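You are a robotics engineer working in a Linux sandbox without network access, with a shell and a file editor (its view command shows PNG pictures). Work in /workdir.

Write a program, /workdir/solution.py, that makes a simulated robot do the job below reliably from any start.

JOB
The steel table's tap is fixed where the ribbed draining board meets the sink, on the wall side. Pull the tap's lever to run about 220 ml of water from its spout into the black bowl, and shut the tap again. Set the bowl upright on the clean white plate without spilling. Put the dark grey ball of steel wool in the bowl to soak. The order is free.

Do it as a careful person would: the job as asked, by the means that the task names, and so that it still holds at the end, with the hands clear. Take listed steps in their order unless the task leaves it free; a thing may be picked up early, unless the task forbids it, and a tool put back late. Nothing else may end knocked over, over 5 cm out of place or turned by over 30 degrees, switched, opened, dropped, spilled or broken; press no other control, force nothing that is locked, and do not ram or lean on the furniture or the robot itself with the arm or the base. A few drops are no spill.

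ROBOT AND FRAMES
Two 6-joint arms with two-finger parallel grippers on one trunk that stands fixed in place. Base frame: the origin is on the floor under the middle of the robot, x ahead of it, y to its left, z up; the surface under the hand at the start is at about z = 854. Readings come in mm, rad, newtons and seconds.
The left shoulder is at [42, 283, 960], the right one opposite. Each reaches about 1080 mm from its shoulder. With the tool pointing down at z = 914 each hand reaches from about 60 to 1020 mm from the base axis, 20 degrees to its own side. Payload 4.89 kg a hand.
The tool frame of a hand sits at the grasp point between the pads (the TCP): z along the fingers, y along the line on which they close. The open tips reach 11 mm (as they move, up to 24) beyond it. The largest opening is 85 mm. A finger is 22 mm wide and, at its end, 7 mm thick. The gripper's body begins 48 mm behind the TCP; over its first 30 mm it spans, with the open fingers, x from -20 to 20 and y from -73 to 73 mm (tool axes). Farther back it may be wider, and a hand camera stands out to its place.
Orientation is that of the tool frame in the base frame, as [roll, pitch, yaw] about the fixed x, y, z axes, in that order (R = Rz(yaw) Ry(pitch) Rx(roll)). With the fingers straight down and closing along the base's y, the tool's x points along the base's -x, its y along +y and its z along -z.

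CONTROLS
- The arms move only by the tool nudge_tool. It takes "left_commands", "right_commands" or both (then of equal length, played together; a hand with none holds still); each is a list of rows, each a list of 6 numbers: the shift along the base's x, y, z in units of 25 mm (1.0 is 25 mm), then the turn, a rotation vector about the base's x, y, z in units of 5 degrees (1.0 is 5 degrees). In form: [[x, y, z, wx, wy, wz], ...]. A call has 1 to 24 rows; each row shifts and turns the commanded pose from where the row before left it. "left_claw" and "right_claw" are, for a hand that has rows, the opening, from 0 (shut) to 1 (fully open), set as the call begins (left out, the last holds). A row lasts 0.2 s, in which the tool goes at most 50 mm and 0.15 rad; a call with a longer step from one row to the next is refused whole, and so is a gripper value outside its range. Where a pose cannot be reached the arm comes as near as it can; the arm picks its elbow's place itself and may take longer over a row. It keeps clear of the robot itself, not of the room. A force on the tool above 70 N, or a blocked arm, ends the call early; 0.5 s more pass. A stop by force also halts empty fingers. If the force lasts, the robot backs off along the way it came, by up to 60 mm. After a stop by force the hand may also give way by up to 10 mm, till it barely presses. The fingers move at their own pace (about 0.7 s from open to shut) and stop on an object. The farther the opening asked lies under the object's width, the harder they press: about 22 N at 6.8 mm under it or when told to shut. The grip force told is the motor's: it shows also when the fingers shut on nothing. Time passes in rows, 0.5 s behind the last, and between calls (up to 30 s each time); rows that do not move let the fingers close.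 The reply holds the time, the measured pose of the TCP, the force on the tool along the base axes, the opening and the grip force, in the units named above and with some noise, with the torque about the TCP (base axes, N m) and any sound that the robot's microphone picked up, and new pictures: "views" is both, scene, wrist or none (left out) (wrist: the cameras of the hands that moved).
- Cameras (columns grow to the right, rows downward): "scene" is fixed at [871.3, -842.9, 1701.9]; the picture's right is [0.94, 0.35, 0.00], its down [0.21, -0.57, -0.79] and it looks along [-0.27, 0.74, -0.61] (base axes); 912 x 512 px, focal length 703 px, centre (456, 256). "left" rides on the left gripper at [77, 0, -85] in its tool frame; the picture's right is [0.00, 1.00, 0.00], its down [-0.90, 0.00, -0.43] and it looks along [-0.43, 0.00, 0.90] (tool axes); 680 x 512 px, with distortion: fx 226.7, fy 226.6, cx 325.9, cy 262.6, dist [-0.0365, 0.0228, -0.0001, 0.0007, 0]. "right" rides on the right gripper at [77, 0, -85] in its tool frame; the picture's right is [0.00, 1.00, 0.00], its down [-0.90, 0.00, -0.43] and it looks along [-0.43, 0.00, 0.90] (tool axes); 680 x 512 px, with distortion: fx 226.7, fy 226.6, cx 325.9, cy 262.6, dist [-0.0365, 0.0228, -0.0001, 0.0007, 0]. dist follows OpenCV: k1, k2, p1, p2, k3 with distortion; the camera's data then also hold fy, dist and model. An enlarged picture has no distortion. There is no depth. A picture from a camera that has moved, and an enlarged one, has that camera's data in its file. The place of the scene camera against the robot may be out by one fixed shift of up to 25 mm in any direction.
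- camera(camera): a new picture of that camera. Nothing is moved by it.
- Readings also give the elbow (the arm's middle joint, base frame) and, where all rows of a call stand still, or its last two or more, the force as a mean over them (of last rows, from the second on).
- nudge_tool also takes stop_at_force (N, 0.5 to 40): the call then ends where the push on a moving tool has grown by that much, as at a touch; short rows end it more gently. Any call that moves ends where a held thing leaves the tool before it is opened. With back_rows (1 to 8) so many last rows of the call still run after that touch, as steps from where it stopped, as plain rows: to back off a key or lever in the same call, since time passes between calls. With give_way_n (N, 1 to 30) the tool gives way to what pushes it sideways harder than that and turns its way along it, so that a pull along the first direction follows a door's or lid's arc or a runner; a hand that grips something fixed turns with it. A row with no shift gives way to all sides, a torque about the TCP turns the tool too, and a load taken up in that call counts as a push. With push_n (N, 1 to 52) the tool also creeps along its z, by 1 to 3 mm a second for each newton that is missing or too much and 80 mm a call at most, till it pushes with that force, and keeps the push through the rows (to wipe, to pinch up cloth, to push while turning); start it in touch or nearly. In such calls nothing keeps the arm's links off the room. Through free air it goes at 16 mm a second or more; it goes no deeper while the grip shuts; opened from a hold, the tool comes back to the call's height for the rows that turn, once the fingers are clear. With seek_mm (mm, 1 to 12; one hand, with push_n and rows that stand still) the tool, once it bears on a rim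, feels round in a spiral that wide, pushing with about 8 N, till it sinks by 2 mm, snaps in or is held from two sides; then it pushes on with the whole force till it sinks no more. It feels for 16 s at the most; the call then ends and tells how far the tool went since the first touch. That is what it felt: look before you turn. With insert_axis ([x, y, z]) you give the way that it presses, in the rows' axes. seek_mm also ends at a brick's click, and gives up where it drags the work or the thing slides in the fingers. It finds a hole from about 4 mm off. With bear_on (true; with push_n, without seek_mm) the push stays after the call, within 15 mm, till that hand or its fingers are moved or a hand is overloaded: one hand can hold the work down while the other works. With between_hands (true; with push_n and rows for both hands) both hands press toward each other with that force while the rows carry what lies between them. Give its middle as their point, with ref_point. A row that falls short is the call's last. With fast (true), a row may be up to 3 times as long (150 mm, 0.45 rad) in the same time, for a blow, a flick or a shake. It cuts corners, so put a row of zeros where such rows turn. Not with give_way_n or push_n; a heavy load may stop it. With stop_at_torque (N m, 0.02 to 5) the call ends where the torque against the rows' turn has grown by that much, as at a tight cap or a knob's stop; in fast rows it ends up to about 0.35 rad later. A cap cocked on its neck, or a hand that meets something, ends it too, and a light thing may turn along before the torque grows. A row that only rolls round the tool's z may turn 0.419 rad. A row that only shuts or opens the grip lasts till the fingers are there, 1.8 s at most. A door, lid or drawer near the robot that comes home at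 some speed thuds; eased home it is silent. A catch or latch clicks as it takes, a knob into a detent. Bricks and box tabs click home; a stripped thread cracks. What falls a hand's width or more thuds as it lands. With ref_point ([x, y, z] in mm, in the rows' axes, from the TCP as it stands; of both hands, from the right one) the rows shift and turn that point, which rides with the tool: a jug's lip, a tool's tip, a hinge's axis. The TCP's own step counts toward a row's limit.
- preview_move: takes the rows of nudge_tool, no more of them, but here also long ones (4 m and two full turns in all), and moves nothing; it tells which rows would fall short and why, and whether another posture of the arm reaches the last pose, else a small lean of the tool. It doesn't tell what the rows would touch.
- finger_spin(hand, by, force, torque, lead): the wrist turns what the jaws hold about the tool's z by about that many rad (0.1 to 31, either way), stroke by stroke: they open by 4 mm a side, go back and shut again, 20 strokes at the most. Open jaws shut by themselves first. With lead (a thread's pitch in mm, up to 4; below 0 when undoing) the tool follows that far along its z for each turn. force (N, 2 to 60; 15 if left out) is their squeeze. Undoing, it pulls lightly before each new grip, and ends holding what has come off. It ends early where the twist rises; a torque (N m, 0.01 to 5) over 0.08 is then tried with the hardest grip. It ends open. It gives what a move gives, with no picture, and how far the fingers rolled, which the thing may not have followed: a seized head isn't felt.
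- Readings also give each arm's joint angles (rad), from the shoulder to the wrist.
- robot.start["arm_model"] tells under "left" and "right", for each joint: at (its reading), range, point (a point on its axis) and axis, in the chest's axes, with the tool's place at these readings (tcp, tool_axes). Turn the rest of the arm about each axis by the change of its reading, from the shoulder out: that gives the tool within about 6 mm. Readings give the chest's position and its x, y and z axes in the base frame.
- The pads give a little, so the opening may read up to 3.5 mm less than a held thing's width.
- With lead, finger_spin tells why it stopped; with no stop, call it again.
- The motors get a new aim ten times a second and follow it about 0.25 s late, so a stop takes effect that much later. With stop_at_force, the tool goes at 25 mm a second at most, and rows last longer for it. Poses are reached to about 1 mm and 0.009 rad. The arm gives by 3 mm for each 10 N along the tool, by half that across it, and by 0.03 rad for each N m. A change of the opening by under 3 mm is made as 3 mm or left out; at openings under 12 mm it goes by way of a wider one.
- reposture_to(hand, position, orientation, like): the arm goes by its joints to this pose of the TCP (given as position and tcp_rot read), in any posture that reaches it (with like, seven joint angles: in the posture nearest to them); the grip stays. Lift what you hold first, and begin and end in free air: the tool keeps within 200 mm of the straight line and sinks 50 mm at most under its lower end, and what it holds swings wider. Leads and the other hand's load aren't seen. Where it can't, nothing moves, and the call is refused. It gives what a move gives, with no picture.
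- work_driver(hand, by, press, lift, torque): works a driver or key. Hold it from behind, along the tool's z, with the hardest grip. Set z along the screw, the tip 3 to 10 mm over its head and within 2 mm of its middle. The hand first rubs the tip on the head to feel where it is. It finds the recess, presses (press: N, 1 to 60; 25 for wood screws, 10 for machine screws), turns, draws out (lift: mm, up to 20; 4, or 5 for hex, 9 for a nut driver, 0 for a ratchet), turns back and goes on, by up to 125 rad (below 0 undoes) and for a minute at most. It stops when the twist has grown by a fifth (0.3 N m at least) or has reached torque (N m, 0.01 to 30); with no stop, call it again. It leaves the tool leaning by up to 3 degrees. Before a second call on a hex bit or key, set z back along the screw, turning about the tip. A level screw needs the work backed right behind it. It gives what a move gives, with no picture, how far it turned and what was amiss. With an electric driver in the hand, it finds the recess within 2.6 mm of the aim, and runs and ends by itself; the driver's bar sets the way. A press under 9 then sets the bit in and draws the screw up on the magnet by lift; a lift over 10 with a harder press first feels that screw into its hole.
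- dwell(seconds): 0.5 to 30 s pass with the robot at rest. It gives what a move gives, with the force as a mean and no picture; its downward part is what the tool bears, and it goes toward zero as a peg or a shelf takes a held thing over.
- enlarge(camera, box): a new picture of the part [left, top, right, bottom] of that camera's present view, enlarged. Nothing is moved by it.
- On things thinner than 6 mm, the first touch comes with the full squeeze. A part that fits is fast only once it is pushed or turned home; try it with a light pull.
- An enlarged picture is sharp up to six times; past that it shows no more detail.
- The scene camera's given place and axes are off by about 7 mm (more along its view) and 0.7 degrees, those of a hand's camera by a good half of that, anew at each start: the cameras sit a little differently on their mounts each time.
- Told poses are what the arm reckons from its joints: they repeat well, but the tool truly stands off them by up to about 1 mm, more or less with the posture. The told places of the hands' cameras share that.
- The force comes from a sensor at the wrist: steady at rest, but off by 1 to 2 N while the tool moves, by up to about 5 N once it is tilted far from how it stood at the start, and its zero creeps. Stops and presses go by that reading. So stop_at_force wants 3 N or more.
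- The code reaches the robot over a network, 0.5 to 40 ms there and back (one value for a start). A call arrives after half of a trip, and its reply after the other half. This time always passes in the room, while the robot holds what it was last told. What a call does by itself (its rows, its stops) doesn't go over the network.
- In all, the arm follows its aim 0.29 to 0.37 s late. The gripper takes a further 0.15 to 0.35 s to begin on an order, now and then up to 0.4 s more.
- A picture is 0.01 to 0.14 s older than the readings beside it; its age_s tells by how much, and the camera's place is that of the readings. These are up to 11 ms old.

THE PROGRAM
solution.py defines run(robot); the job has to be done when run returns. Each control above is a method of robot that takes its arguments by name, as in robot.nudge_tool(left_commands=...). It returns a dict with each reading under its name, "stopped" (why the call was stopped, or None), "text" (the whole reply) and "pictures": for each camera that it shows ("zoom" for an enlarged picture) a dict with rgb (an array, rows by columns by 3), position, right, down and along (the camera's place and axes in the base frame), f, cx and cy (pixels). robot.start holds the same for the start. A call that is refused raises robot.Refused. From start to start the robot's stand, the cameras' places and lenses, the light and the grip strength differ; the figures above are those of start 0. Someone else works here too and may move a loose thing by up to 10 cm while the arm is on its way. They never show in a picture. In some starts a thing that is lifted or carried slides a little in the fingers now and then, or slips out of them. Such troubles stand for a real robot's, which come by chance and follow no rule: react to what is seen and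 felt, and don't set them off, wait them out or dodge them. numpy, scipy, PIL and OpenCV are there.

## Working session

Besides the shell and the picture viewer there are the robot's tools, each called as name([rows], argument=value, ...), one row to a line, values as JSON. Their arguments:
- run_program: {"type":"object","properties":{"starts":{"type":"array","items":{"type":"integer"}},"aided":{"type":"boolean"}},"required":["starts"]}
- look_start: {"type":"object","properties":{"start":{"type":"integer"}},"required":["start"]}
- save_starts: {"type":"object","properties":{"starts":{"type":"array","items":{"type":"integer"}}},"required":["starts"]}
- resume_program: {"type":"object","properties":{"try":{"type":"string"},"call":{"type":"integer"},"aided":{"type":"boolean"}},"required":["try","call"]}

Start 0 reads:
time: 0.0
left_position: [513.3, 225.4, 1224.6]
left_tcp_rot: [3.141, 0.0, -3.142]
left_force: [0.0, 0.0, 0.0]
left_wrist_torque: [0.0, 0.0, 0.0]
left_opening: 85.1
left_grasp_force: 0.1
left_joint angles: [0.131, -0.021, 0.0, 1.381, 1.361, 1.571, 0.131]
left_elbow: [50.9, 414.1, 1385.1]
right_position: [452.0, -144.9, 1202.9]
right_tcp_rot: [3.14, 0.003, 3.142]
right_force: [0.0, 0.0, 0.0]
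right_wrist_torque: [0.0, 0.0, 0.0]
right_opening: 85.1
right_grasp_force: 0.1
right_joint angles: [0.328, -0.066, 0.0, 1.484, 1.419, 1.571, 0.328]
right_elbow: [30.9, -423.0, 1384.1]
chest position: [-0.1, 0.0, 959.9]
chest axes: [[1.0, 0.0, 0.0], [0.0, 1.0, 0.0], [0.0, 0.0, 1.0]]
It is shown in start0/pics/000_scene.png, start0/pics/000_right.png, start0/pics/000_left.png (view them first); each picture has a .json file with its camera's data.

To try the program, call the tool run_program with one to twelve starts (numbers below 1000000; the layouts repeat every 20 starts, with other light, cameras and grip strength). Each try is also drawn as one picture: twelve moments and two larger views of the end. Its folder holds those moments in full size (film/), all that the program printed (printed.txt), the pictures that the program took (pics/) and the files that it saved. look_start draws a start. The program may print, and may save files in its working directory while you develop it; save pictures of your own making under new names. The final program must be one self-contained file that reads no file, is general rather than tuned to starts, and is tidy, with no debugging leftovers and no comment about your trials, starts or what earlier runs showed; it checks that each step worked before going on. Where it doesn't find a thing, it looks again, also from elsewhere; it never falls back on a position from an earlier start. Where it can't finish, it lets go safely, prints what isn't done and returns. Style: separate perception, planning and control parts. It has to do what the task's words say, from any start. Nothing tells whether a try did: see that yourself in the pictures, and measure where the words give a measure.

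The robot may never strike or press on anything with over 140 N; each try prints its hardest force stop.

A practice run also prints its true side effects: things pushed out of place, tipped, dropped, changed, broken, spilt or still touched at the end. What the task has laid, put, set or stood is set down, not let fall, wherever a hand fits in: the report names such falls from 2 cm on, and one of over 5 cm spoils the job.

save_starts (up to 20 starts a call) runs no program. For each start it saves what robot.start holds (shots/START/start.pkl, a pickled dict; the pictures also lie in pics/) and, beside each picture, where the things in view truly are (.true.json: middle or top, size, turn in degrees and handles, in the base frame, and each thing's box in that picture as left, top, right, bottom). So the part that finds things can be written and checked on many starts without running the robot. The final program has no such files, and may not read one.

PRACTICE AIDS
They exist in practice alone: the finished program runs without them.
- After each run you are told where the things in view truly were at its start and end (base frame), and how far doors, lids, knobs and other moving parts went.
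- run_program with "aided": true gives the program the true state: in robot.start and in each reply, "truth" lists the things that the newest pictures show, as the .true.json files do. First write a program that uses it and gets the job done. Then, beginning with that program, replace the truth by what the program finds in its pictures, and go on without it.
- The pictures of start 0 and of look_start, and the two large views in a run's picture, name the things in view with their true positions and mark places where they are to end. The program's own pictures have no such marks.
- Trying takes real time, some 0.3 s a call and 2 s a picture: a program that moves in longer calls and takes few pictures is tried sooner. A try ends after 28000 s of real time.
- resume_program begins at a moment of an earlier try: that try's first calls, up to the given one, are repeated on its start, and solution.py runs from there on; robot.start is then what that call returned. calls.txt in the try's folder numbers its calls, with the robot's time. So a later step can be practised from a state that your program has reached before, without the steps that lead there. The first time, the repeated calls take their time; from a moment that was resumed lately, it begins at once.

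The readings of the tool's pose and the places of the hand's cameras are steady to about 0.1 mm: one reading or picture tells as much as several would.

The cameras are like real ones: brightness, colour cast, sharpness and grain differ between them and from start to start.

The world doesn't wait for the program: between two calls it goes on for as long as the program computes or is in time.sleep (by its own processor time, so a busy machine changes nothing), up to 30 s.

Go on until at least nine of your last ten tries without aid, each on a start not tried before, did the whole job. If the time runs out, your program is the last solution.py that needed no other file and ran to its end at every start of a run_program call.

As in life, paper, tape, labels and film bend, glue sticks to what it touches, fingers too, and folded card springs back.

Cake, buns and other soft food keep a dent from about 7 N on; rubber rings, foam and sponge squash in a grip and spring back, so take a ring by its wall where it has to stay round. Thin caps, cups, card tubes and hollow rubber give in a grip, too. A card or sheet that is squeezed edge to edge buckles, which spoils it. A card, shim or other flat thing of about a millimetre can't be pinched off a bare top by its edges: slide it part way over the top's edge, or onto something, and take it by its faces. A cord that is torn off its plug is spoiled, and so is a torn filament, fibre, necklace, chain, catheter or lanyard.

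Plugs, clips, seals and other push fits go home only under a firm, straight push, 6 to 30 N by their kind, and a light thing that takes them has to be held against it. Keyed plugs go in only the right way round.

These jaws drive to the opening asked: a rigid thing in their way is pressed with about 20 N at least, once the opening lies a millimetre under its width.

```bash
cd /workdir; ls -laR . | head -50; cat start0/pics/*.json; nproc; free -g; python3 -c "import sys, numpy, scipy, cv2; print(sys.version, numpy.__version__, scipy.__version__, cv2.__version__)"
```

```text
.:
total 16
drwxr-xr-x  4 agent agent 4096 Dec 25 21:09 .
drwxr-xr-x 22 root  root  4096 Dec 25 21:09 ..
drwxr-xr-x  2 agent agent 4096 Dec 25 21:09 pics
drwxr-xr-x  3 agent agent 4096 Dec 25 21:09 start0

./pics:
total 8
drwxr-xr-x 2 agent agent 4096 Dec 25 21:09 .
drwxr-xr-x 4 agent agent 4096 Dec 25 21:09 ..

./start0:
total 12
drwxr-xr-x 3 agent agent 4096 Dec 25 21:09 .
drwxr-xr-x 4 agent agent 4096 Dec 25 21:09 ..
drwxr-xr-x 2 agent agent 4096 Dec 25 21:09 pics

./start0/pics:
total 1644
drwxr-xr-x 2 agent agent   4096 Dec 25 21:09 .
drwxr-xr-x 3 agent agent   4096 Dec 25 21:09 ..
-rw-r--r-- 1 agent agent    274 Jan  1  1970 000_left.json
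-rw-r--r-- 1 agent agent 508898 Jan  1  1970 000_left.png
-rw-r--r-- 1 agent agent    272 Jan  1  1970 000_right.json
-rw-r--r-- 1 agent agent 437509 Jan  1  1970 000_right.png
-rw-r--r-- 1 agent agent    195 Jan  1  1970 000_scene.json
-rw-r--r-- 1 agent agent 710132 Jan  1  1970 000_scene.png
{"position": [437.0, 225.5, 1309.8], "right": [-0.0002, 1.0, -0.0017], "down": [0.9027, 0.0008, 0.4302], "along": [0.4302, -0.0015, -0.9027], "f": 226.7, "cx": 325.9, "cy": 262.6, "fy": 226.6, "dist": [-0.0365, 0.0228, -0.0001, 0.0007, 0], "model": "radial", "age_s": 0.097}{"position": [375.6, -144.2, 1287.0], "right": [-0.0014, 1.0, -0.0005], "down": [0.9014, 0.0015, 0.433], "along": [0.433, 0.0001, -0.9014], "f": 226.7, "cx": 325.9, "cy": 262.6, "fy": 226.6, "dist": [-0.0365, 0.0228, -0.0001, 0.0007, 0], "model": "radial", "age_s": 0.097}{"position": [871.3, -842.9, 1701.9], "right": [0.938, 0.3465, 0.0], "down": [0.2113, -0.5721, -0.7925], "along": [-0.2746, 0.7434, -0.6099], "f": 703.4, "cx": 456.0, "cy": 256.0, "age_s": 0.077}2
               total        used        free      shared  buff/cache   available
Mem:               3           0           3           0           0           3
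Swap:              0           0           0
3.13.15 (main, Aug  5 2026, 12:25:43) [GCC 15.3.0] 2.3.5 1.16.1 4.12.0
```

View /workdir/start0/pics/000_scene.png

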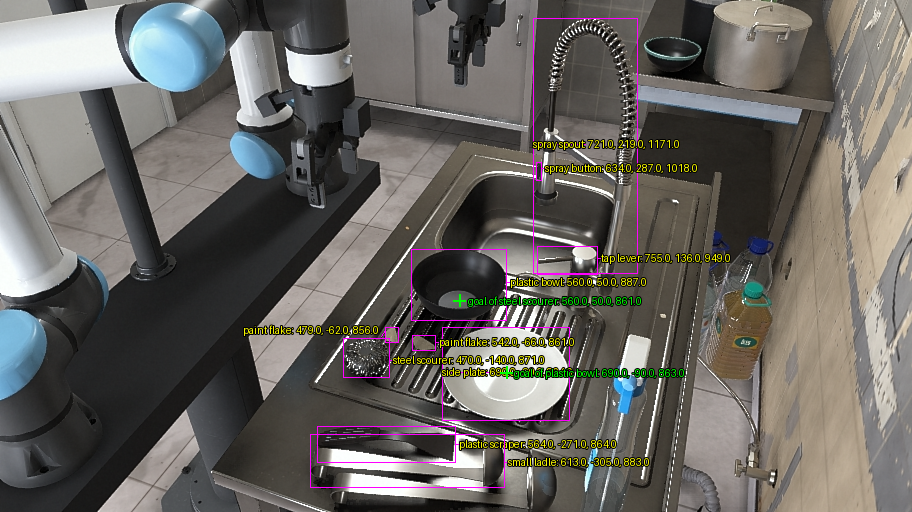

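View /workdir/start0/pics/000_right.png

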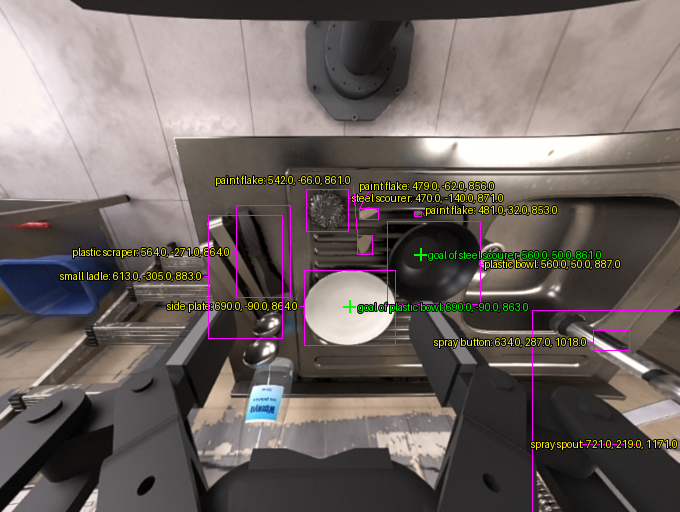

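View /workdir/start0/pics/000_left.png

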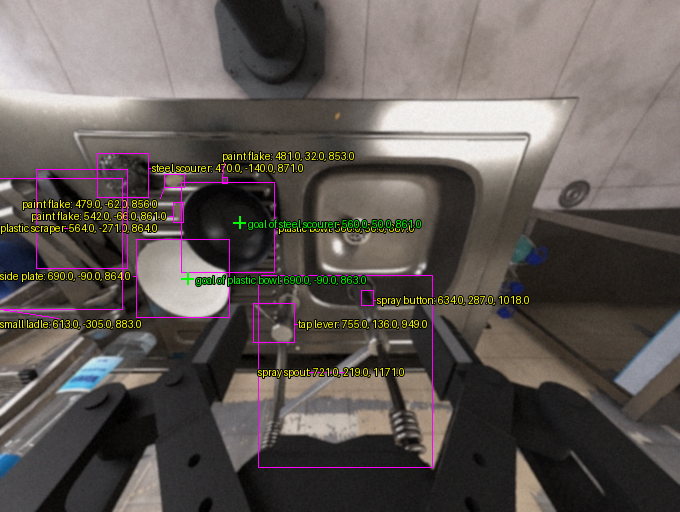

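save_starts(starts=[0,1,2,3,4,5,6,7,8,9,10,11,12,13,14,15,16,17,18,19])

```text
shots/0: start.pkl, pics/000_scene.true.json, pics/000_right.true.json, pics/000_left.true.json
shots/1: start.pkl, pics/000_scene.true.json, pics/000_right.true.json, pics/000_left.true.json
shots/2: start.pkl, pics/000_scene.true.json, pics/000_right.true.json, pics/000_left.true.json
shots/3: start.pkl, pics/000_scene.true.json, pics/000_right.true.json, pics/000_left.true.json
shots/4: start.pkl, pics/000_scene.true.json, pics/000_right.true.json, pics/000_left.true.json
shots/5: start.pkl, pics/000_scene.true.json, pics/000_right.true.json, pics/000_left.true.json
shots/6: start.pkl, pics/000_scene.true.json, pics/000_right.true.json, pics/000_left.true.json
shots/7: start.pkl, pics/000_scene.true.json, pics/000_right.true.json, pics/000_left.true.json
shots/8: start.pkl, pics/000_scene.true.json, pics/000_right.true.json, pics/000_left.true.json
shots/9: start.pkl, pics/000_scene.true.json, pics/000_right.true.json, pics/000_left.true.json
shots/10: start.pkl, pics/000_scene.true.json, pics/000_right.true.json, pics/000_left.true.json
shots/11: start.pkl, pics/000_scene.true.json, pics/000_right.true.json, pics/000_left.true.json
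shots/12: start.pkl, pics/000_scene.true.json, pics/000_right.true.json, pics/000_left.true.json
shots/13: start.pkl, pics/000_scene.true.json, pics/000_right.true.json, pics/000_left.true.json
shots/14: start.pkl, pics/000_scene.true.json, pics/000_right.true.json, pics/000_left.true.json
shots/15: start.pkl, pics/000_scene.true.json, pics/000_right.true.json, pics/000_left.true.json
shots/16: start.pkl, pics/000_scene.true.json, pics/000_right.true.json, pics/000_left.true.json
shots/17: start.pkl, pics/000_scene.true.json, pics/000_right.true.json, pics/000_left.true.json
shots/18: start.pkl, pics/000_scene.true.json, pics/000_right.true.json, pics/000_left.true.json
shots/19: start.pkl, pics/000_scene.true.json, pics/000_right.true.json, pics/000_left.true.json
```

```bash
cd /workdir; ls -R shots/0; cat shots/0/pics/000_scene.true.json; echo; python3 -c "
import pickle
d=pickle.load(open('shots/0/start.pkl','rb'))
for k,v in d.items():
    if k=='pictures':
        for c,p in v.items(): print(c,{kk:(vv if kk!='rgb' else vv.shape) for kk,vv in p.items()})
    else: print(k,repr(v))
"
```

```text
shots/0:
pics
start.pkl

shots/0/pics:
000_left.json
000_left.png
000_left.true.json
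000_right.json
000_right.png
000_right.true.json
000_scene.json
000_scene.png
000_scene.true.json
{"time_s": 0.0, "things": [{"name": "plastic bowl", "centre": [560.0, 50.0, 887.0], "size": [166.0, 166.0, 65.0], "yaw": -90.0, "tilt": 0, "foot_top_z": [854.0, 919.0], "box": [411, 249, 506, 320]}, {"name": "side plate", "centre": [690.0, -90.0, 864.0], "size": [200.0, 197.0, 20.0], "yaw": -90.0, "tilt": 0, "foot_top_z": [854.0, 874.0], "box": [442, 327, 569, 420]}, {"name": "steel scourer", "centre": [470.0, -140.0, 871.0], "size": [74.0, 74.0, 35.0], "yaw": -90.0, "tilt": 0, "foot_top_z": [854.0, 889.0], "box": [343, 338, 389, 377]}, {"name": "spray spout", "centre": [721.0, 219.0, 1171.0], "handles": [[649.0, 289.0, 1026.0]], "moves": "turns", "axis": [0.0, 0.0, 1.0], "pivot": [802.0, 134.0, 940.0], "now": -0.0, "shut_open": [0.0, 75.0], "box": [533, 18, 637, 273]}, {"name": "spray button", "centre": [634.0, 287.0, 1018.0], "handles": [[629.0, 287.0, 1018.0]], "moves": "slides", "axis": [0.99, 0.1, 0.0], "now": -0.0, "shut_open": [0.0, 3.0], "box": [536, 162, 541, 180]}, {"name": "paint flake", "centre": [479.0, -62.0, 856.0], "size": [36.0, 22.0, 8.0], "yaw": -69.0, "tilt": 28, "foot_top_z": [845.0, 868.0], "box": [385, 327, 398, 342]}, {"name": "paint flake", "centre": [542.0, -66.0, 861.0], "size": [39.0, 28.0, 19.0], "yaw": -16.0, "tilt": 31, "foot_top_z": [841.0, 880.0], "box": [412, 335, 435, 350]}, {"name": "plastic scraper", "centre": [564.0, -271.0, 864.0], "size": [46.0, 201.0, 28.0], "yaw": -74.0, "tilt": 0, "foot_top_z": [850.0, 878.0], "box": [317, 426, 455, 462]}, {"name": "tap lever", "centre": [755.0, 136.0, 949.0], "handles": [[703.0, 102.0, 955.0]], "moves": "turns", "axis": [-0.55, 0.83, 0.0], "pivot": [768.0, 145.0, 939.0], "now": -0.0, "shut_open": [0.0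, 24.0], "box": [537, 246, 597, 274]}, {"name": "paint flake", "centre": [481.0, 32.0, 853.0], "size": [12.0, 13.0, 3.0], "yaw": -94.0, "tilt": 32, "foot_top_z": [847.0, 859.0]}, {"name": "small ladle", "centre": [613.0, -305.0, 883.0], "size": [68.0, 67.0, 268.0], "yaw": -72.0, "tilt": 91, "foot_top_z": [848.0, 918.0], "box": [310, 434, 504, 487]}]}
stopped None
text 'time: 0.0\nleft_position: [513.3, 225.4, 1224.6]\nleft_tcp_rot: [3.141, 0.0, -3.142]\nleft_force: [0.0, 0.0, 0.0]\nleft_wrist_torque: [0.0, 0.0, 0.0]\nleft_opening: 85.1\nleft_grasp_force: 0.1\nleft_joint angles: [0.131, -0.021, 0.0, 1.381, 1.361, 1.571, 0.131]\nleft_elbow: [50.9, 414.1, 1385.1]\nright_position: [452.0, -144.9, 1202.9]\nright_tcp_rot: [3.14, 0.003, 3.142]\nright_force: [0.0, 0.0, 0.0]\nright_wrist_torque: [0.0, 0.0, 0.0]\nright_opening: 85.1\nright_grasp_force: 0.1\nright_joint angles: [0.328, -0.066, 0.0, 1.484, 1.419, 1.571, 0.328]\nright_elbow: [30.9, -423.0, 1384.1]\nchest position: [-0.1, 0.0, 959.9]\nchest axes: [[1.0, 0.0, 0.0], [0.0, 1.0, 0.0], [0.0, 0.0, 1.0]]'
time 0.0
left_position [513.3, 225.4, 1224.6]
left_tcp_rot [3.141, 0.0, -3.142]
left_force [0.0, 0.0, 0.0]
left_wrist_torque [0.0, 0.0, 0.0]
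left_opening 85.1
left_grasp_force 0.1
left_joint angles [0.131, -0.021, 0.0, 1.381, 1.361, 1.571, 0.131]
left_elbow [50.9, 414.1, 1385.1]
right_position [452.0, -144.9, 1202.9]
right_tcp_rot [3.14, 0.003, 3.142]
right_force [0.0, 0.0, 0.0]
right_wrist_torque [0.0, 0.0, 0.0]
right_opening 85.1
right_grasp_force 0.1
right_joint angles [0.328, -0.066, 0.0, 1.484, 1.419, 1.571, 0.328]
right_elbow [30.9, -423.0, 1384.1]
chest position [-0.1, 0.0, 959.9]
chest axes [[1.0, 0.0, 0.0], [0.0, 1.0, 0.0], [0.0, 0.0, 1.0]]
scene {'position': array([ 871.3, -842.9, 1701.9]), 'right': array([0.938 , 0.3465, 0.    ]), 'down': array([ 0.2113, -0.5721, -0.7925]), 'along': array([-0.2746,  0.7434, -0.6099]), 'f': 703.4, 'cx': 456.0, 'cy': 256.0, 'age_s': 0.077, 'rgb': (512, 912, 3)}
right {'position': array([ 375.6, -144.2, 1287. ]), 'right': array([-1.4e-03,  1.0e+00, -5.0e-04]), 'down': array([0.9014, 0.0015, 0.433 ]), 'along': array([ 4.330e-01,  1.000e-04, -9.014e-01]), 'f': 226.7, 'cx': 325.9, 'cy': 262.6, 'fy': 226.6, 'dist': array([-0.0365,  0.0228, -0.0001,  0.0007,  0.    ]), 'model': 'radial', 'age_s': 0.097, 'rgb': (512, 680, 3)}
left {'position': array([ 437. ,  225.5, 1309.8]), 'right': array([-2.0e-04,  1.0e+00, -1.7e-03]), 'down': array([9.027e-01, 8.000e-04, 4.302e-01]), 'along': array([ 0.4302, -0.0015, -0.9027]), 'f': 226.7, 'cx': 325.9, 'cy': 262.6, 'fy': 226.6, 'dist': array([-0.0365,  0.0228, -0.0001,  0.0007,  0.    ]), 'model': 'radial', 'age_s': 0.097, 'rgb': (512, 680, 3)}
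arm_model {'left': {'at': [0.13073, -0.02025, 0.0, 1.38125, 1.36083, 1.5708, 0.1309], 'range': [[-2.96706, 2.96706], [-1.65806, 1.95477], [0.0, 0.0], [0.03491, 2.86234], [-1.15192, 4.76475], [-2.96706, 2.96706], [-3.05433, 3.05433]], 'point': [[60.0, 420.0, 0.0], [42.0, 283.2, 0.0], [42.0, 283.2, 0.0], [50.6, 414.2, 424.9], [430.7, 364.2, 506.5], [414.2, 238.3, 506.5], [513.3, 225.3, 406.5]], 'axis': [[0.0, 0.0, -1.0], [0.1304, 0.9915, 0.0], [0.0, 0.0, 0.0], [0.1304, 0.9915, 0.0], [-0.1304, -0.9915, 0.0], [0.9915, -0.1304, -0.0002], [0.0002, -0.0001, 1.0]], 'slides': [False, False, False, False, False, False, False], 'tcp': [513.3, 225.3, 264.5], 'tool_axes': [[-1.0, -0.0001, 0.0002], [-0.0001, 1.0, 0.0001], [-0.0002, 0.0001, -1.0]]}, 'right': {'at': [0.3283, -0.06702, 0.0, 1.48283, 1.41895, 1.57027, 0.3276], 'range': [[-2.96706, 2.96706], [-1.65806, 1.95477], [0.0, 0.0], [0.03491, 2.86234], [-1.15192, 4.76475], [-2.96706, 2.96706], [-3.05433, 3.05433]], 'point': [[60.0, -420.0, 0.0], [15.5, -289.4, 0.0], [15.5, -289.4, 0.0], [30.8, -422.6, 424.0], [397.4, -297.7, 484.6], [356.4, -177.5, 484.6], [451.4, -145.1, 384.9]], 'axis': [[0.0, 0.0, 1.0], [-0.3224, 0.9466, 0.0], [0.0, 0.0, 0.0], [-0.3224, 0.9466, 0.0], [0.3224, -0.9466, 0.0], [-0.9466, -0.3224, -0.0033], [0.003, 0.0015, -1.0]], 'slides': [False, False, False, False, False, False, False], 'tcp': [451.8, -144.9, 242.9], 'tool_axes': [[-1.0, -0.0006, -0.003], [-0.0006, 1.0, 0.0015], [0.003, 0.0015, -1.0]]}}
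```

View /workdir/shots/0/pics/000_scene.png

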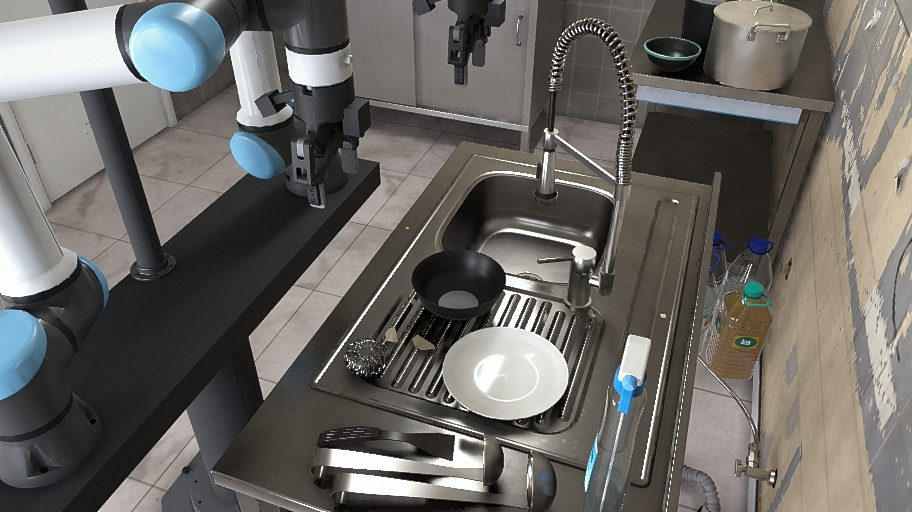

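```bash
cd /workdir; mkdir -p dev/out; cat > dev/common.py <<'E'
import pickle, json, numpy as np, cv2
def load(i):
    d=pickle.load(open(f'/workdir/shots/{i}/start.pkl','rb'))
    T={}
    for c in ('scene','left','right'):
        for t in json.load(open(f'/workdir/shots/{i}/pics/000_{c}.true.json'))['things']:
            T.setdefault(t['name'],t)
    return d,T
def save(name,rgb):
    cv2.imwrite('/workdir/dev/out/'+name,np.ascontiguousarray(rgb[...,::-1]) if rgb.ndim==3 else rgb)
def grid(ims,cols):
    h=max(i.shape[0] for i in ims); w=max(i.shape[1] for i in ims)
    rows=(len(ims)+cols-1)//cols
    o=np.zeros((rows*h,cols*w,3),np.uint8)
    for k,i in enumerate(ims):
        if i.ndim==2: i=np.dstack([i]*3)
        o[k//cols*h:k//cols*h+i.shape[0],k%cols*w:k%cols*w+i.shape[1]]=i
    return o
E
cd dev; python3 -c "
from common import *
ims=[]
for i in range(20):
    d,T=load(i)
    print(i,'L',d['left_position'],d['left_tcp_rot'],'R',d['right_position'],d['right_tcp_rot'], 'cam',d['pictures']['scene']['position'],d['pictures']['scene']['f'])
    for n in ('plastic bowl','side plate','steel scourer'):
        t=T.get(n); print('   ',n,t and (t['centre'],t['size'],t['yaw']))
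    for n in ('spray spout','tap lever'):
        t=T.get(n); print('   ',n,t and (t['handles'],t['pivot'],t['axis'],t['now'],t['shut_open']))
    print('   ',[k for k in T])
    im=d['pictures']['scene']['rgb'].copy(); cv2.putText(im,str(i),(10,40),0,1.2,(255,255,0),2); ims.append(im)
for k in range(0,20,6): save(f'scenes{k}.png',grid(ims[k:k+6],2))
"
```

```text
0 L [513.3, 225.4, 1224.6] [3.141, 0.0, -3.142] R [452.0, -144.9, 1202.9] [3.14, 0.003, 3.142] cam [ 871.3 -842.9 1701.9] 703.4
    plastic bowl ([560.0, 50.0, 887.0], [166.0, 166.0, 65.0], -90.0)
    side plate ([690.0, -90.0, 864.0], [200.0, 197.0, 20.0], -90.0)
    steel scourer ([470.0, -140.0, 871.0], [74.0, 74.0, 35.0], -90.0)
    spray spout ([[649.0, 289.0, 1026.0]], [802.0, 134.0, 940.0], [0.0, 0.0, 1.0], -0.0, [0.0, 75.0])
    tap lever ([[703.0, 102.0, 955.0]], [768.0, 145.0, 939.0], [-0.55, 0.83, 0.0], -0.0, [0.0, 24.0])
    ['plastic bowl', 'side plate', 'steel scourer', 'spray spout', 'spray button', 'paint flake', 'plastic scraper', 'tap lever', 'small ladle']
1 L [457.6, 125.8, 1188.3] [-3.14, 0.002, -3.14] R [460.4, -319.2, 1231.5] [3.14, -0.002, -3.142] cam [ 980.7 -477.2 1719. ] 472.3
    plastic bowl ([710.0, -100.0, 887.0], [166.0, 166.0, 65.0], -90.0)
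    side plate ([840.0, -240.0, 864.0], [200.0, 197.0, 20.0], -90.0)
    steel scourer ([620.0, -290.0, 871.0], [74.0, 74.0, 35.0], -90.0)
    spray spout ([[799.0, 139.0, 1026.0]], [952.0, -16.0, 940.0], [0.0, 0.0, 1.0], -0.0, [0.0, 75.0])
    tap lever None
    ['plastic bowl', 'side plate', 'steel scourer', 'spray button', 'spray spout', 'paint flake', 'plastic scraper']
2 L [384.9, 50.4, 1203.7] [3.142, 0.0, 3.142] R [576.9, -520.9, 1189.4] [3.14, 0.0, 3.14] cam [ 857.7 -596.1 1701.4] 528.0
    plastic bowl ([560.0, -150.0, 887.0], [166.0, 166.0, 65.0], -90.0)
    side plate ([690.0, -290.0, 864.0], [200.0, 197.0, 20.0], -90.0)
    steel scourer ([470.0, -340.0, 871.0], [74.0, 74.0, 35.0], -90.0)
    spray spout ([[649.0, 89.0, 1026.0]], [802.0, -66.0, 940.0], [0.0, 0.0, 1.0], -0.0, [0.0, 75.0])
    tap lever None
    ['plastic bowl', 'side plate', 'steel scourer', 'spray head', 'spray button', 'small ladle', 'plastic scraper', 'spray spout', 'large ladle', 'spray bottle', 'paint flake']
3 L [540.4, 148.9, 1153.6] [-3.142, 0.0, 3.141] R [514.1, -320.5, 1179.8] [-3.141, 0.0, 3.141] cam [1089.9  700.4 1817.3] 703.4
    plastic bowl ([610.0, -150.0, 887.0], [166.0, 166.0, 65.0], -90.0)
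    side plate ([740.0, -290.0, 864.0], [200.0, 197.0, 20.0], -90.0)
    steel scourer ([520.0, -340.0, 871.0], [74.0, 74.0, 35.0], -90.0)
    spray spout ([[699.0, 89.0, 1026.0]], [852.0, -66.0, 940.0], [0.0, 0.0, 1.0], -0.0, [0.0, 75.0])
    tap lever ([[753.0, -98.0, 955.0]], [818.0, -56.0, 939.0], [-0.55, 0.83, 0.0], -0.0, [0.0, 24.0])
    ['plastic bowl', 'side plate', 'steel scourer', 'spray button', 'spray spout', 'paint flake', 'plastic scraper', 'tap lever', 'small ladle', 'large ladle', 'spray head']
4 L [461.3, 111.1, 1213.2] [-3.141, 0.0, -3.141] R [483.2, -284.4, 1175.4] [-3.142, 0.002, -3.142] cam [1082.   386.  1596.9] 703.4
    plastic bowl ([610.0, -100.0, 887.0], [166.0, 166.0, 65.0], -90.0)
    side plate ([740.0, -240.0, 864.0], [200.0, 197.0, 20.0], -90.0)
    steel scourer ([520.0, -290.0, 871.0], [74.0, 74.0, 35.0], -90.0)
    spray spout ([[699.0, 139.0, 1026.0]], [852.0, -16.0, 940.0], [0.0, 0.0, 1.0], -0.0, [0.0, 75.0])
    tap lever None
    ['plastic bowl', 'side plate', 'steel scourer', 'spray button', 'spray spout', 'paint flake', 'plastic scraper', 'small ladle']
5 L [456.8, 127.3, 1193.7] [-3.142, 0.0, -3.142] R [499.2, -255.2, 1196.2] [-3.142, 0.0, 3.14] cam [ 979.9 -510.6 1629.1] 508.4
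    plastic bowl ([660.0, -50.0, 887.0], [166.0, 166.0, 65.0], -90.0)
    side plate ([790.0, -190.0, 864.0], [200.0, 197.0, 20.0], -90.0)
    steel scourer ([570.0, -240.0, 871.0], [74.0, 74.0, 35.0], -90.0)
    spray spout ([[749.0, 189.0, 1026.0]], [902.0, 34.0, 940.0], [0.0, 0.0, 1.0], -0.0, [0.0, 75.0])
    tap lever None
    ['plastic bowl', 'side plate', 'steel scourer', 'spray button', 'paint flake', 'spray spout', 'plastic scraper', 'small ladle']
6 L [513.7, 224.2, 1151.0] [-3.142, 0.0, 3.142] R [535.1, -166.6, 1136.1] [-3.141, 0.0, -3.141] cam [ 836.6 -608.3 1514.9] 591.9
    plastic bowl ([610.0, 0.0, 887.0], [166.0, 166.0, 65.0], -90.0)
    side plate ([740.0, -140.0, 864.0], [200.0, 197.0, 20.0], -90.0)
    steel scourer ([520.0, -190.0, 871.0], [74.0, 74.0, 35.0], -90.0)
    spray spout ([[699.0, 239.0, 1026.0]], [852.0, 84.0, 940.0], [0.0, 0.0, 1.0], -0.0, [0.0, 75.0])
    tap lever ([[753.0, 52.0, 955.0]], [818.0, 95.0, 939.0], [-0.55, 0.83, 0.0], -0.0, [0.0, 24.0])
    ['plastic bowl', 'side plate', 'steel scourer', 'spray button', 'spray spout', 'paint flake', 'plastic scraper', 'small ladle', 'tap lever', 'large ladle', 'spray head', 'spray trigger']
7 L [374.9, 99.7, 1238.5] [3.142, 0.0, -3.141] R [498.0, -257.1, 1208.6] [-3.141, 0.0, -3.141] cam [ 882.7 -569.1 1676. ] 473.1
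    plastic bowl ([660.0, -100.0, 887.0], [166.0, 166.0, 65.0], -90.0)
    side plate ([790.0, -240.0, 864.0], [200.0, 197.0, 20.0], -90.0)
    steel scourer ([570.0, -290.0, 871.0], [74.0, 74.0, 35.0], -90.0)
    spray spout None
    tap lever None
    ['plastic bowl', 'side plate', 'steel scourer', 'paint flake', 'plastic scraper', 'spray button']
8 L [519.2, 317.1, 1144.6] [-3.141, 0.0, 3.141] R [455.1, -132.6, 1188.3] [3.138, -0.004, 3.14] cam [ 673.3 -600.  1500.2] 617.7
    plastic bowl ([560.0, 50.0, 887.0], [166.0, 166.0, 65.0], -90.0)
    side plate ([690.0, -90.0, 864.0], [200.0, 197.0, 20.0], -90.0)
    steel scourer ([470.0, -140.0, 871.0], [74.0, 74.0, 35.0], -90.0)
    spray spout ([[649.0, 289.0, 1026.0]], [802.0, 134.0, 940.0], [0.0, 0.0, 1.0], -0.0, [0.0, 75.0])
    tap lever ([[703.0, 102.0, 955.0]], [768.0, 145.0, 939.0], [-0.55, 0.83, 0.0], -0.0, [0.0, 24.0])
    ['plastic bowl', 'side plate', 'steel scourer', 'spray button', 'spray spout', 'paint flake', 'tap lever', 'plastic scraper', 'small ladle']
9 L [465.9, 91.4, 1193.1] [3.141, 0.0, -3.14] R [598.4, -421.3, 1129.7] [3.141, -0.002, 3.14] cam [1065.4 -703.4 1434.2] 538.9
    plastic bowl ([710.0, -100.0, 887.0], [166.0, 166.0, 65.0], -90.0)
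    side plate ([840.0, -240.0, 864.0], [200.0, 197.0, 20.0], -90.0)
    steel scourer ([620.0, -290.0, 871.0], [74.0, 74.0, 35.0], -90.0)
    spray spout ([[799.0, 139.0, 1026.0]], [952.0, -16.0, 940.0], [0.0, 0.0, 1.0], -0.0, [0.0, 75.0])
    tap lever None
    ['plastic bowl', 'side plate', 'steel scourer', 'plastic scraper', 'small ladle', 'paint flake', 'spray button', 'large ladle', 'spray spout', 'spray head', 'spray trigger']
10 L [547.4, 123.8, 1143.9] [-3.14, 0.002, -3.14] R [543.6, -482.4, 1177.6] [3.14, -0.001, -3.141] cam [ 844.  -730.6 1540.4] 561.5
    plastic bowl ([560.0, -150.0, 887.0], [166.0, 166.0, 65.0], -90.0)
    side plate ([690.0, -290.0, 864.0], [200.0, 197.0, 20.0], -90.0)
    steel scourer ([470.0, -340.0, 871.0], [74.0, 74.0, 35.0], -90.0)
    spray spout ([[649.0, 89.0, 1026.0]], [802.0, -66.0, 940.0], [0.0, 0.0, 1.0], -0.0, [0.0, 75.0])
    tap lever ([[703.0, -98.0, 955.0]], [768.0, -55.0, 939.0], [-0.55, 0.83, 0.0], -0.0, [0.0, 24.0])
    ['plastic bowl', 'side plate', 'steel scourer', 'spray button', 'spray spout', 'plastic scraper', 'small ladle', 'spray head', 'tap lever', 'spray trigger', 'paint flake', 'large ladle', 'spray bottle']
11 L [382.7, 65.8, 1210.9] [-3.14, 0.002, -3.14] R [554.1, -463.4, 1216.2] [3.141, -0.001, -3.141] cam [ 673.8  354.7 1721.6] 697.6
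    plastic bowl ([610.0, -150.0, 887.0], [166.0, 166.0, 65.0], -90.0)
    side plate ([740.0, -290.0, 864.0], [200.0, 197.0, 20.0], -90.0)
    steel scourer ([520.0, -340.0, 871.0], [74.0, 74.0, 35.0], -90.0)
    spray spout ([[699.0, 89.0, 1026.0]], [852.0, -66.0, 940.0], [0.0, 0.0, 1.0], -0.0, [0.0, 75.0])
    tap lever None
    ['plastic bowl', 'side plate', 'steel scourer', 'plastic scraper', 'spray button', 'small ladle', 'spray head', 'spray spout', 'large ladle', 'paint flake']
12 L [533.9, 171.2, 1145.2] [3.142, 0.0, 3.141] R [637.2, -369.0, 1141.5] [-3.138, 0.0, 3.142] cam [1127.3  -85.7 1698.1] 624.2
    plastic bowl ([610.0, -100.0, 887.0], [166.0, 166.0, 65.0], -90.0)
    side plate ([740.0, -240.0, 864.0], [200.0, 197.0, 20.0], -90.0)
    steel scourer ([520.0, -290.0, 871.0], [74.0, 74.0, 35.0], -90.0)
    spray spout ([[699.0, 139.0, 1026.0]], [852.0, -16.0, 940.0], [0.0, 0.0, 1.0], -0.0, [0.0, 75.0])
    tap lever ([[753.0, -48.0, 955.0]], [818.0, -6.0, 939.0], [-0.55, 0.83, 0.0], -0.0, [0.0, 24.0])
    ['plastic bowl', 'side plate', 'steel scourer', 'spray button', 'spray spout', 'small ladle', 'plastic scraper', 'spray head', 'spray trigger', 'large ladle', 'paint flake', 'spray bottle', 'tap lever']
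13 L [458.8, 121.8, 1187.8] [3.141, 0.0, -3.141] R [489.3, -272.4, 1135.9] [3.14, 0.002, -3.141] cam [1138.3  403.3 1596.8] 703.4
    plastic bowl ([660.0, -50.0, 887.0], [166.0, 166.0, 65.0], -90.0)
    side plate ([790.0, -190.0, 864.0], [200.0, 197.0, 20.0], -90.0)
    steel scourer ([570.0, -240.0, 871.0], [74.0, 74.0, 35.0], -90.0)
    spray spout ([[749.0, 189.0, 1026.0]], [902.0, 34.0, 940.0], [0.0, 0.0, 1.0], -0.0, [0.0, 75.0])
    tap lever None
    ['plastic bowl', 'side plate', 'steel scourer', 'paint flake', 'plastic scraper', 'spray button', 'spray spout', 'small ladle']
14 L [565.6, 227.4, 1181.0] [3.141, 0.0, -3.141] R [503.2, -247.2, 1194.7] [3.141, 0.0, -3.141] cam [ 889.1 -647.2 1968.6] 703.4
    plastic bowl ([610.0, 0.0, 887.0], [166.0, 166.0, 65.0], -90.0)
    side plate ([740.0, -140.0, 864.0], [200.0, 197.0, 20.0], -90.0)
    steel scourer ([520.0, -190.0, 871.0], [74.0, 74.0, 35.0], -90.0)
    spray spout ([[699.0, 239.0, 1026.0]], [852.0, 84.0, 940.0], [0.0, 0.0, 1.0], -0.0, [0.0, 75.0])
    tap lever ([[753.0, 52.0, 955.0]], [818.0, 94.0, 939.0], [-0.55, 0.83, 0.0], -0.0, [0.0, 24.0])
    ['plastic bowl', 'side plate', 'steel scourer', 'spray button', 'spray spout', 'plastic scraper', 'paint flake', 'tap lever', 'small ladle', 'large ladle', 'spray head', 'spray trigger']
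15 L [457.2, 124.8, 1218.9] [3.14, 0.002, -3.142] R [542.6, -344.9, 1196.6] [3.141, 0.0, 3.142] cam [1099.4 -631.1 1453.3] 659.0
    plastic bowl ([660.0, -100.0, 887.0], [166.0, 166.0, 65.0], -90.0)
    side plate ([790.0, -240.0, 864.0], [200.0, 197.0, 20.0], -90.0)
    steel scourer ([570.0, -290.0, 871.0], [74.0, 74.0, 35.0], -90.0)
    spray spout ([[749.0, 139.0, 1026.0]], [902.0, -16.0, 940.0], [0.0, 0.0, 1.0], -0.0, [0.0, 75.0])
    tap lever None
    ['plastic bowl', 'side plate', 'steel scourer', 'spray button', 'plastic scraper', 'paint flake', 'spray spout', 'small ladle', 'large ladle']
16 L [530.6, 181.9, 1142.5] [3.142, 0.002, -3.142] R [464.6, -314.3, 1189.0] [-3.14, 0.0, -3.142] cam [1048.   152.2 1741.3] 703.4
    plastic bowl ([610.0, -100.0, 887.0], [166.0, 166.0, 65.0], -90.0)
    side plate ([740.0, -240.0, 864.0], [200.0, 197.0, 20.0], -90.0)
    steel scourer ([520.0, -290.0, 871.0], [74.0, 74.0, 35.0], -90.0)
    spray spout ([[699.0, 139.0, 1026.0]], [852.0, -16.0, 940.0], [0.0, 0.0, 1.0], -0.0, [0.0, 75.0])
    tap lever ([[753.0, -48.0, 955.0]], [818.0, -5.0, 939.0], [-0.55, 0.83, 0.0], -0.0, [0.0, 24.0])
    ['plastic bowl', 'side plate', 'steel scourer', 'spray button', 'spray spout', 'paint flake', 'plastic scraper', 'tap lever', 'small ladle']
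17 L [528.0, 188.6, 1190.7] [-3.141, 0.0, -3.141] R [443.0, -169.7, 1221.2] [3.141, 0.002, 3.141] cam [1022.4 -524.5 1589.1] 515.2
    plastic bowl ([660.0, -50.0, 887.0], [166.0, 166.0, 65.0], -90.0)
    side plate ([790.0, -190.0, 864.0], [200.0, 197.0, 20.0], -90.0)
    steel scourer ([570.0, -240.0, 871.0], [74.0, 74.0, 35.0], -90.0)
    spray spout ([[749.0, 189.0, 1026.0]], [902.0, 34.0, 940.0], [0.0, 0.0, 1.0], -0.0, [0.0, 75.0])
    tap lever ([[803.0, 2.0, 955.0]], [868.0, 45.0, 939.0], [-0.55, 0.83, 0.0], -0.0, [0.0, 24.0])
    ['plastic bowl', 'side plate', 'steel scourer', 'spray button', 'spray spout', 'paint flake', 'tap lever']
18 L [495.8, 261.8, 1217.3] [3.142, 0.0, -3.142] R [522.1, -202.5, 1194.0] [-3.142, 0.0, -3.142] cam [1094.3  -44.6 1715.2] 579.1
    plastic bowl ([610.0, 0.0, 887.0], [166.0, 166.0, 65.0], -90.0)
    side plate ([740.0, -140.0, 864.0], [200.0, 197.0, 20.0], -90.0)
    steel scourer ([520.0, -190.0, 871.0], [74.0, 74.0, 35.0], -90.0)
    spray spout ([[699.0, 239.0, 1026.0]], [852.0, 84.0, 940.0], [0.0, 0.0, 1.0], -0.0, [0.0, 75.0])
    tap lever ([[753.0, 52.0, 955.0]], [818.0, 94.0, 939.0], [-0.55, 0.83, 0.0], -0.0, [0.0, 24.0])
    ['plastic bowl', 'side plate', 'steel scourer', 'spray button', 'spray spout', 'paint flake', 'plastic scraper', 'small ladle', 'spray head', 'large ladle', 'spray trigger', 'tap lever']
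19 L [466.8, 82.3, 1153.7] [-3.14, 0.0, 3.141] R [590.1, -422.3, 1160.7] [-3.141, 0.002, -3.14] cam [ 972.6 -692.8 1993.2] 703.4
    plastic bowl ([660.0, -100.0, 887.0], [166.0, 166.0, 65.0], -90.0)
    side plate ([790.0, -240.0, 864.0], [200.0, 197.0, 20.0], -90.0)
    steel scourer ([570.0, -290.0, 871.0], [74.0, 74.0, 35.0], -90.0)
    spray spout ([[749.0, 139.0, 1026.0]], [902.0, -16.0, 940.0], [0.0, 0.0, 1.0], -0.0, [0.0, 75.0])
    tap lever ([[803.0, -48.0, 955.0]], [868.0, -5.0, 939.0], [-0.55, 0.83, 0.0], -0.0, [0.0, 24.0])
    ['plastic bowl', 'side plate', 'steel scourer', 'plastic scraper', 'paint flake', 'spray button', 'small ladle', 'spray spout', 'large ladle', 'spray head', 'spray bottle', 'tap lever']
```

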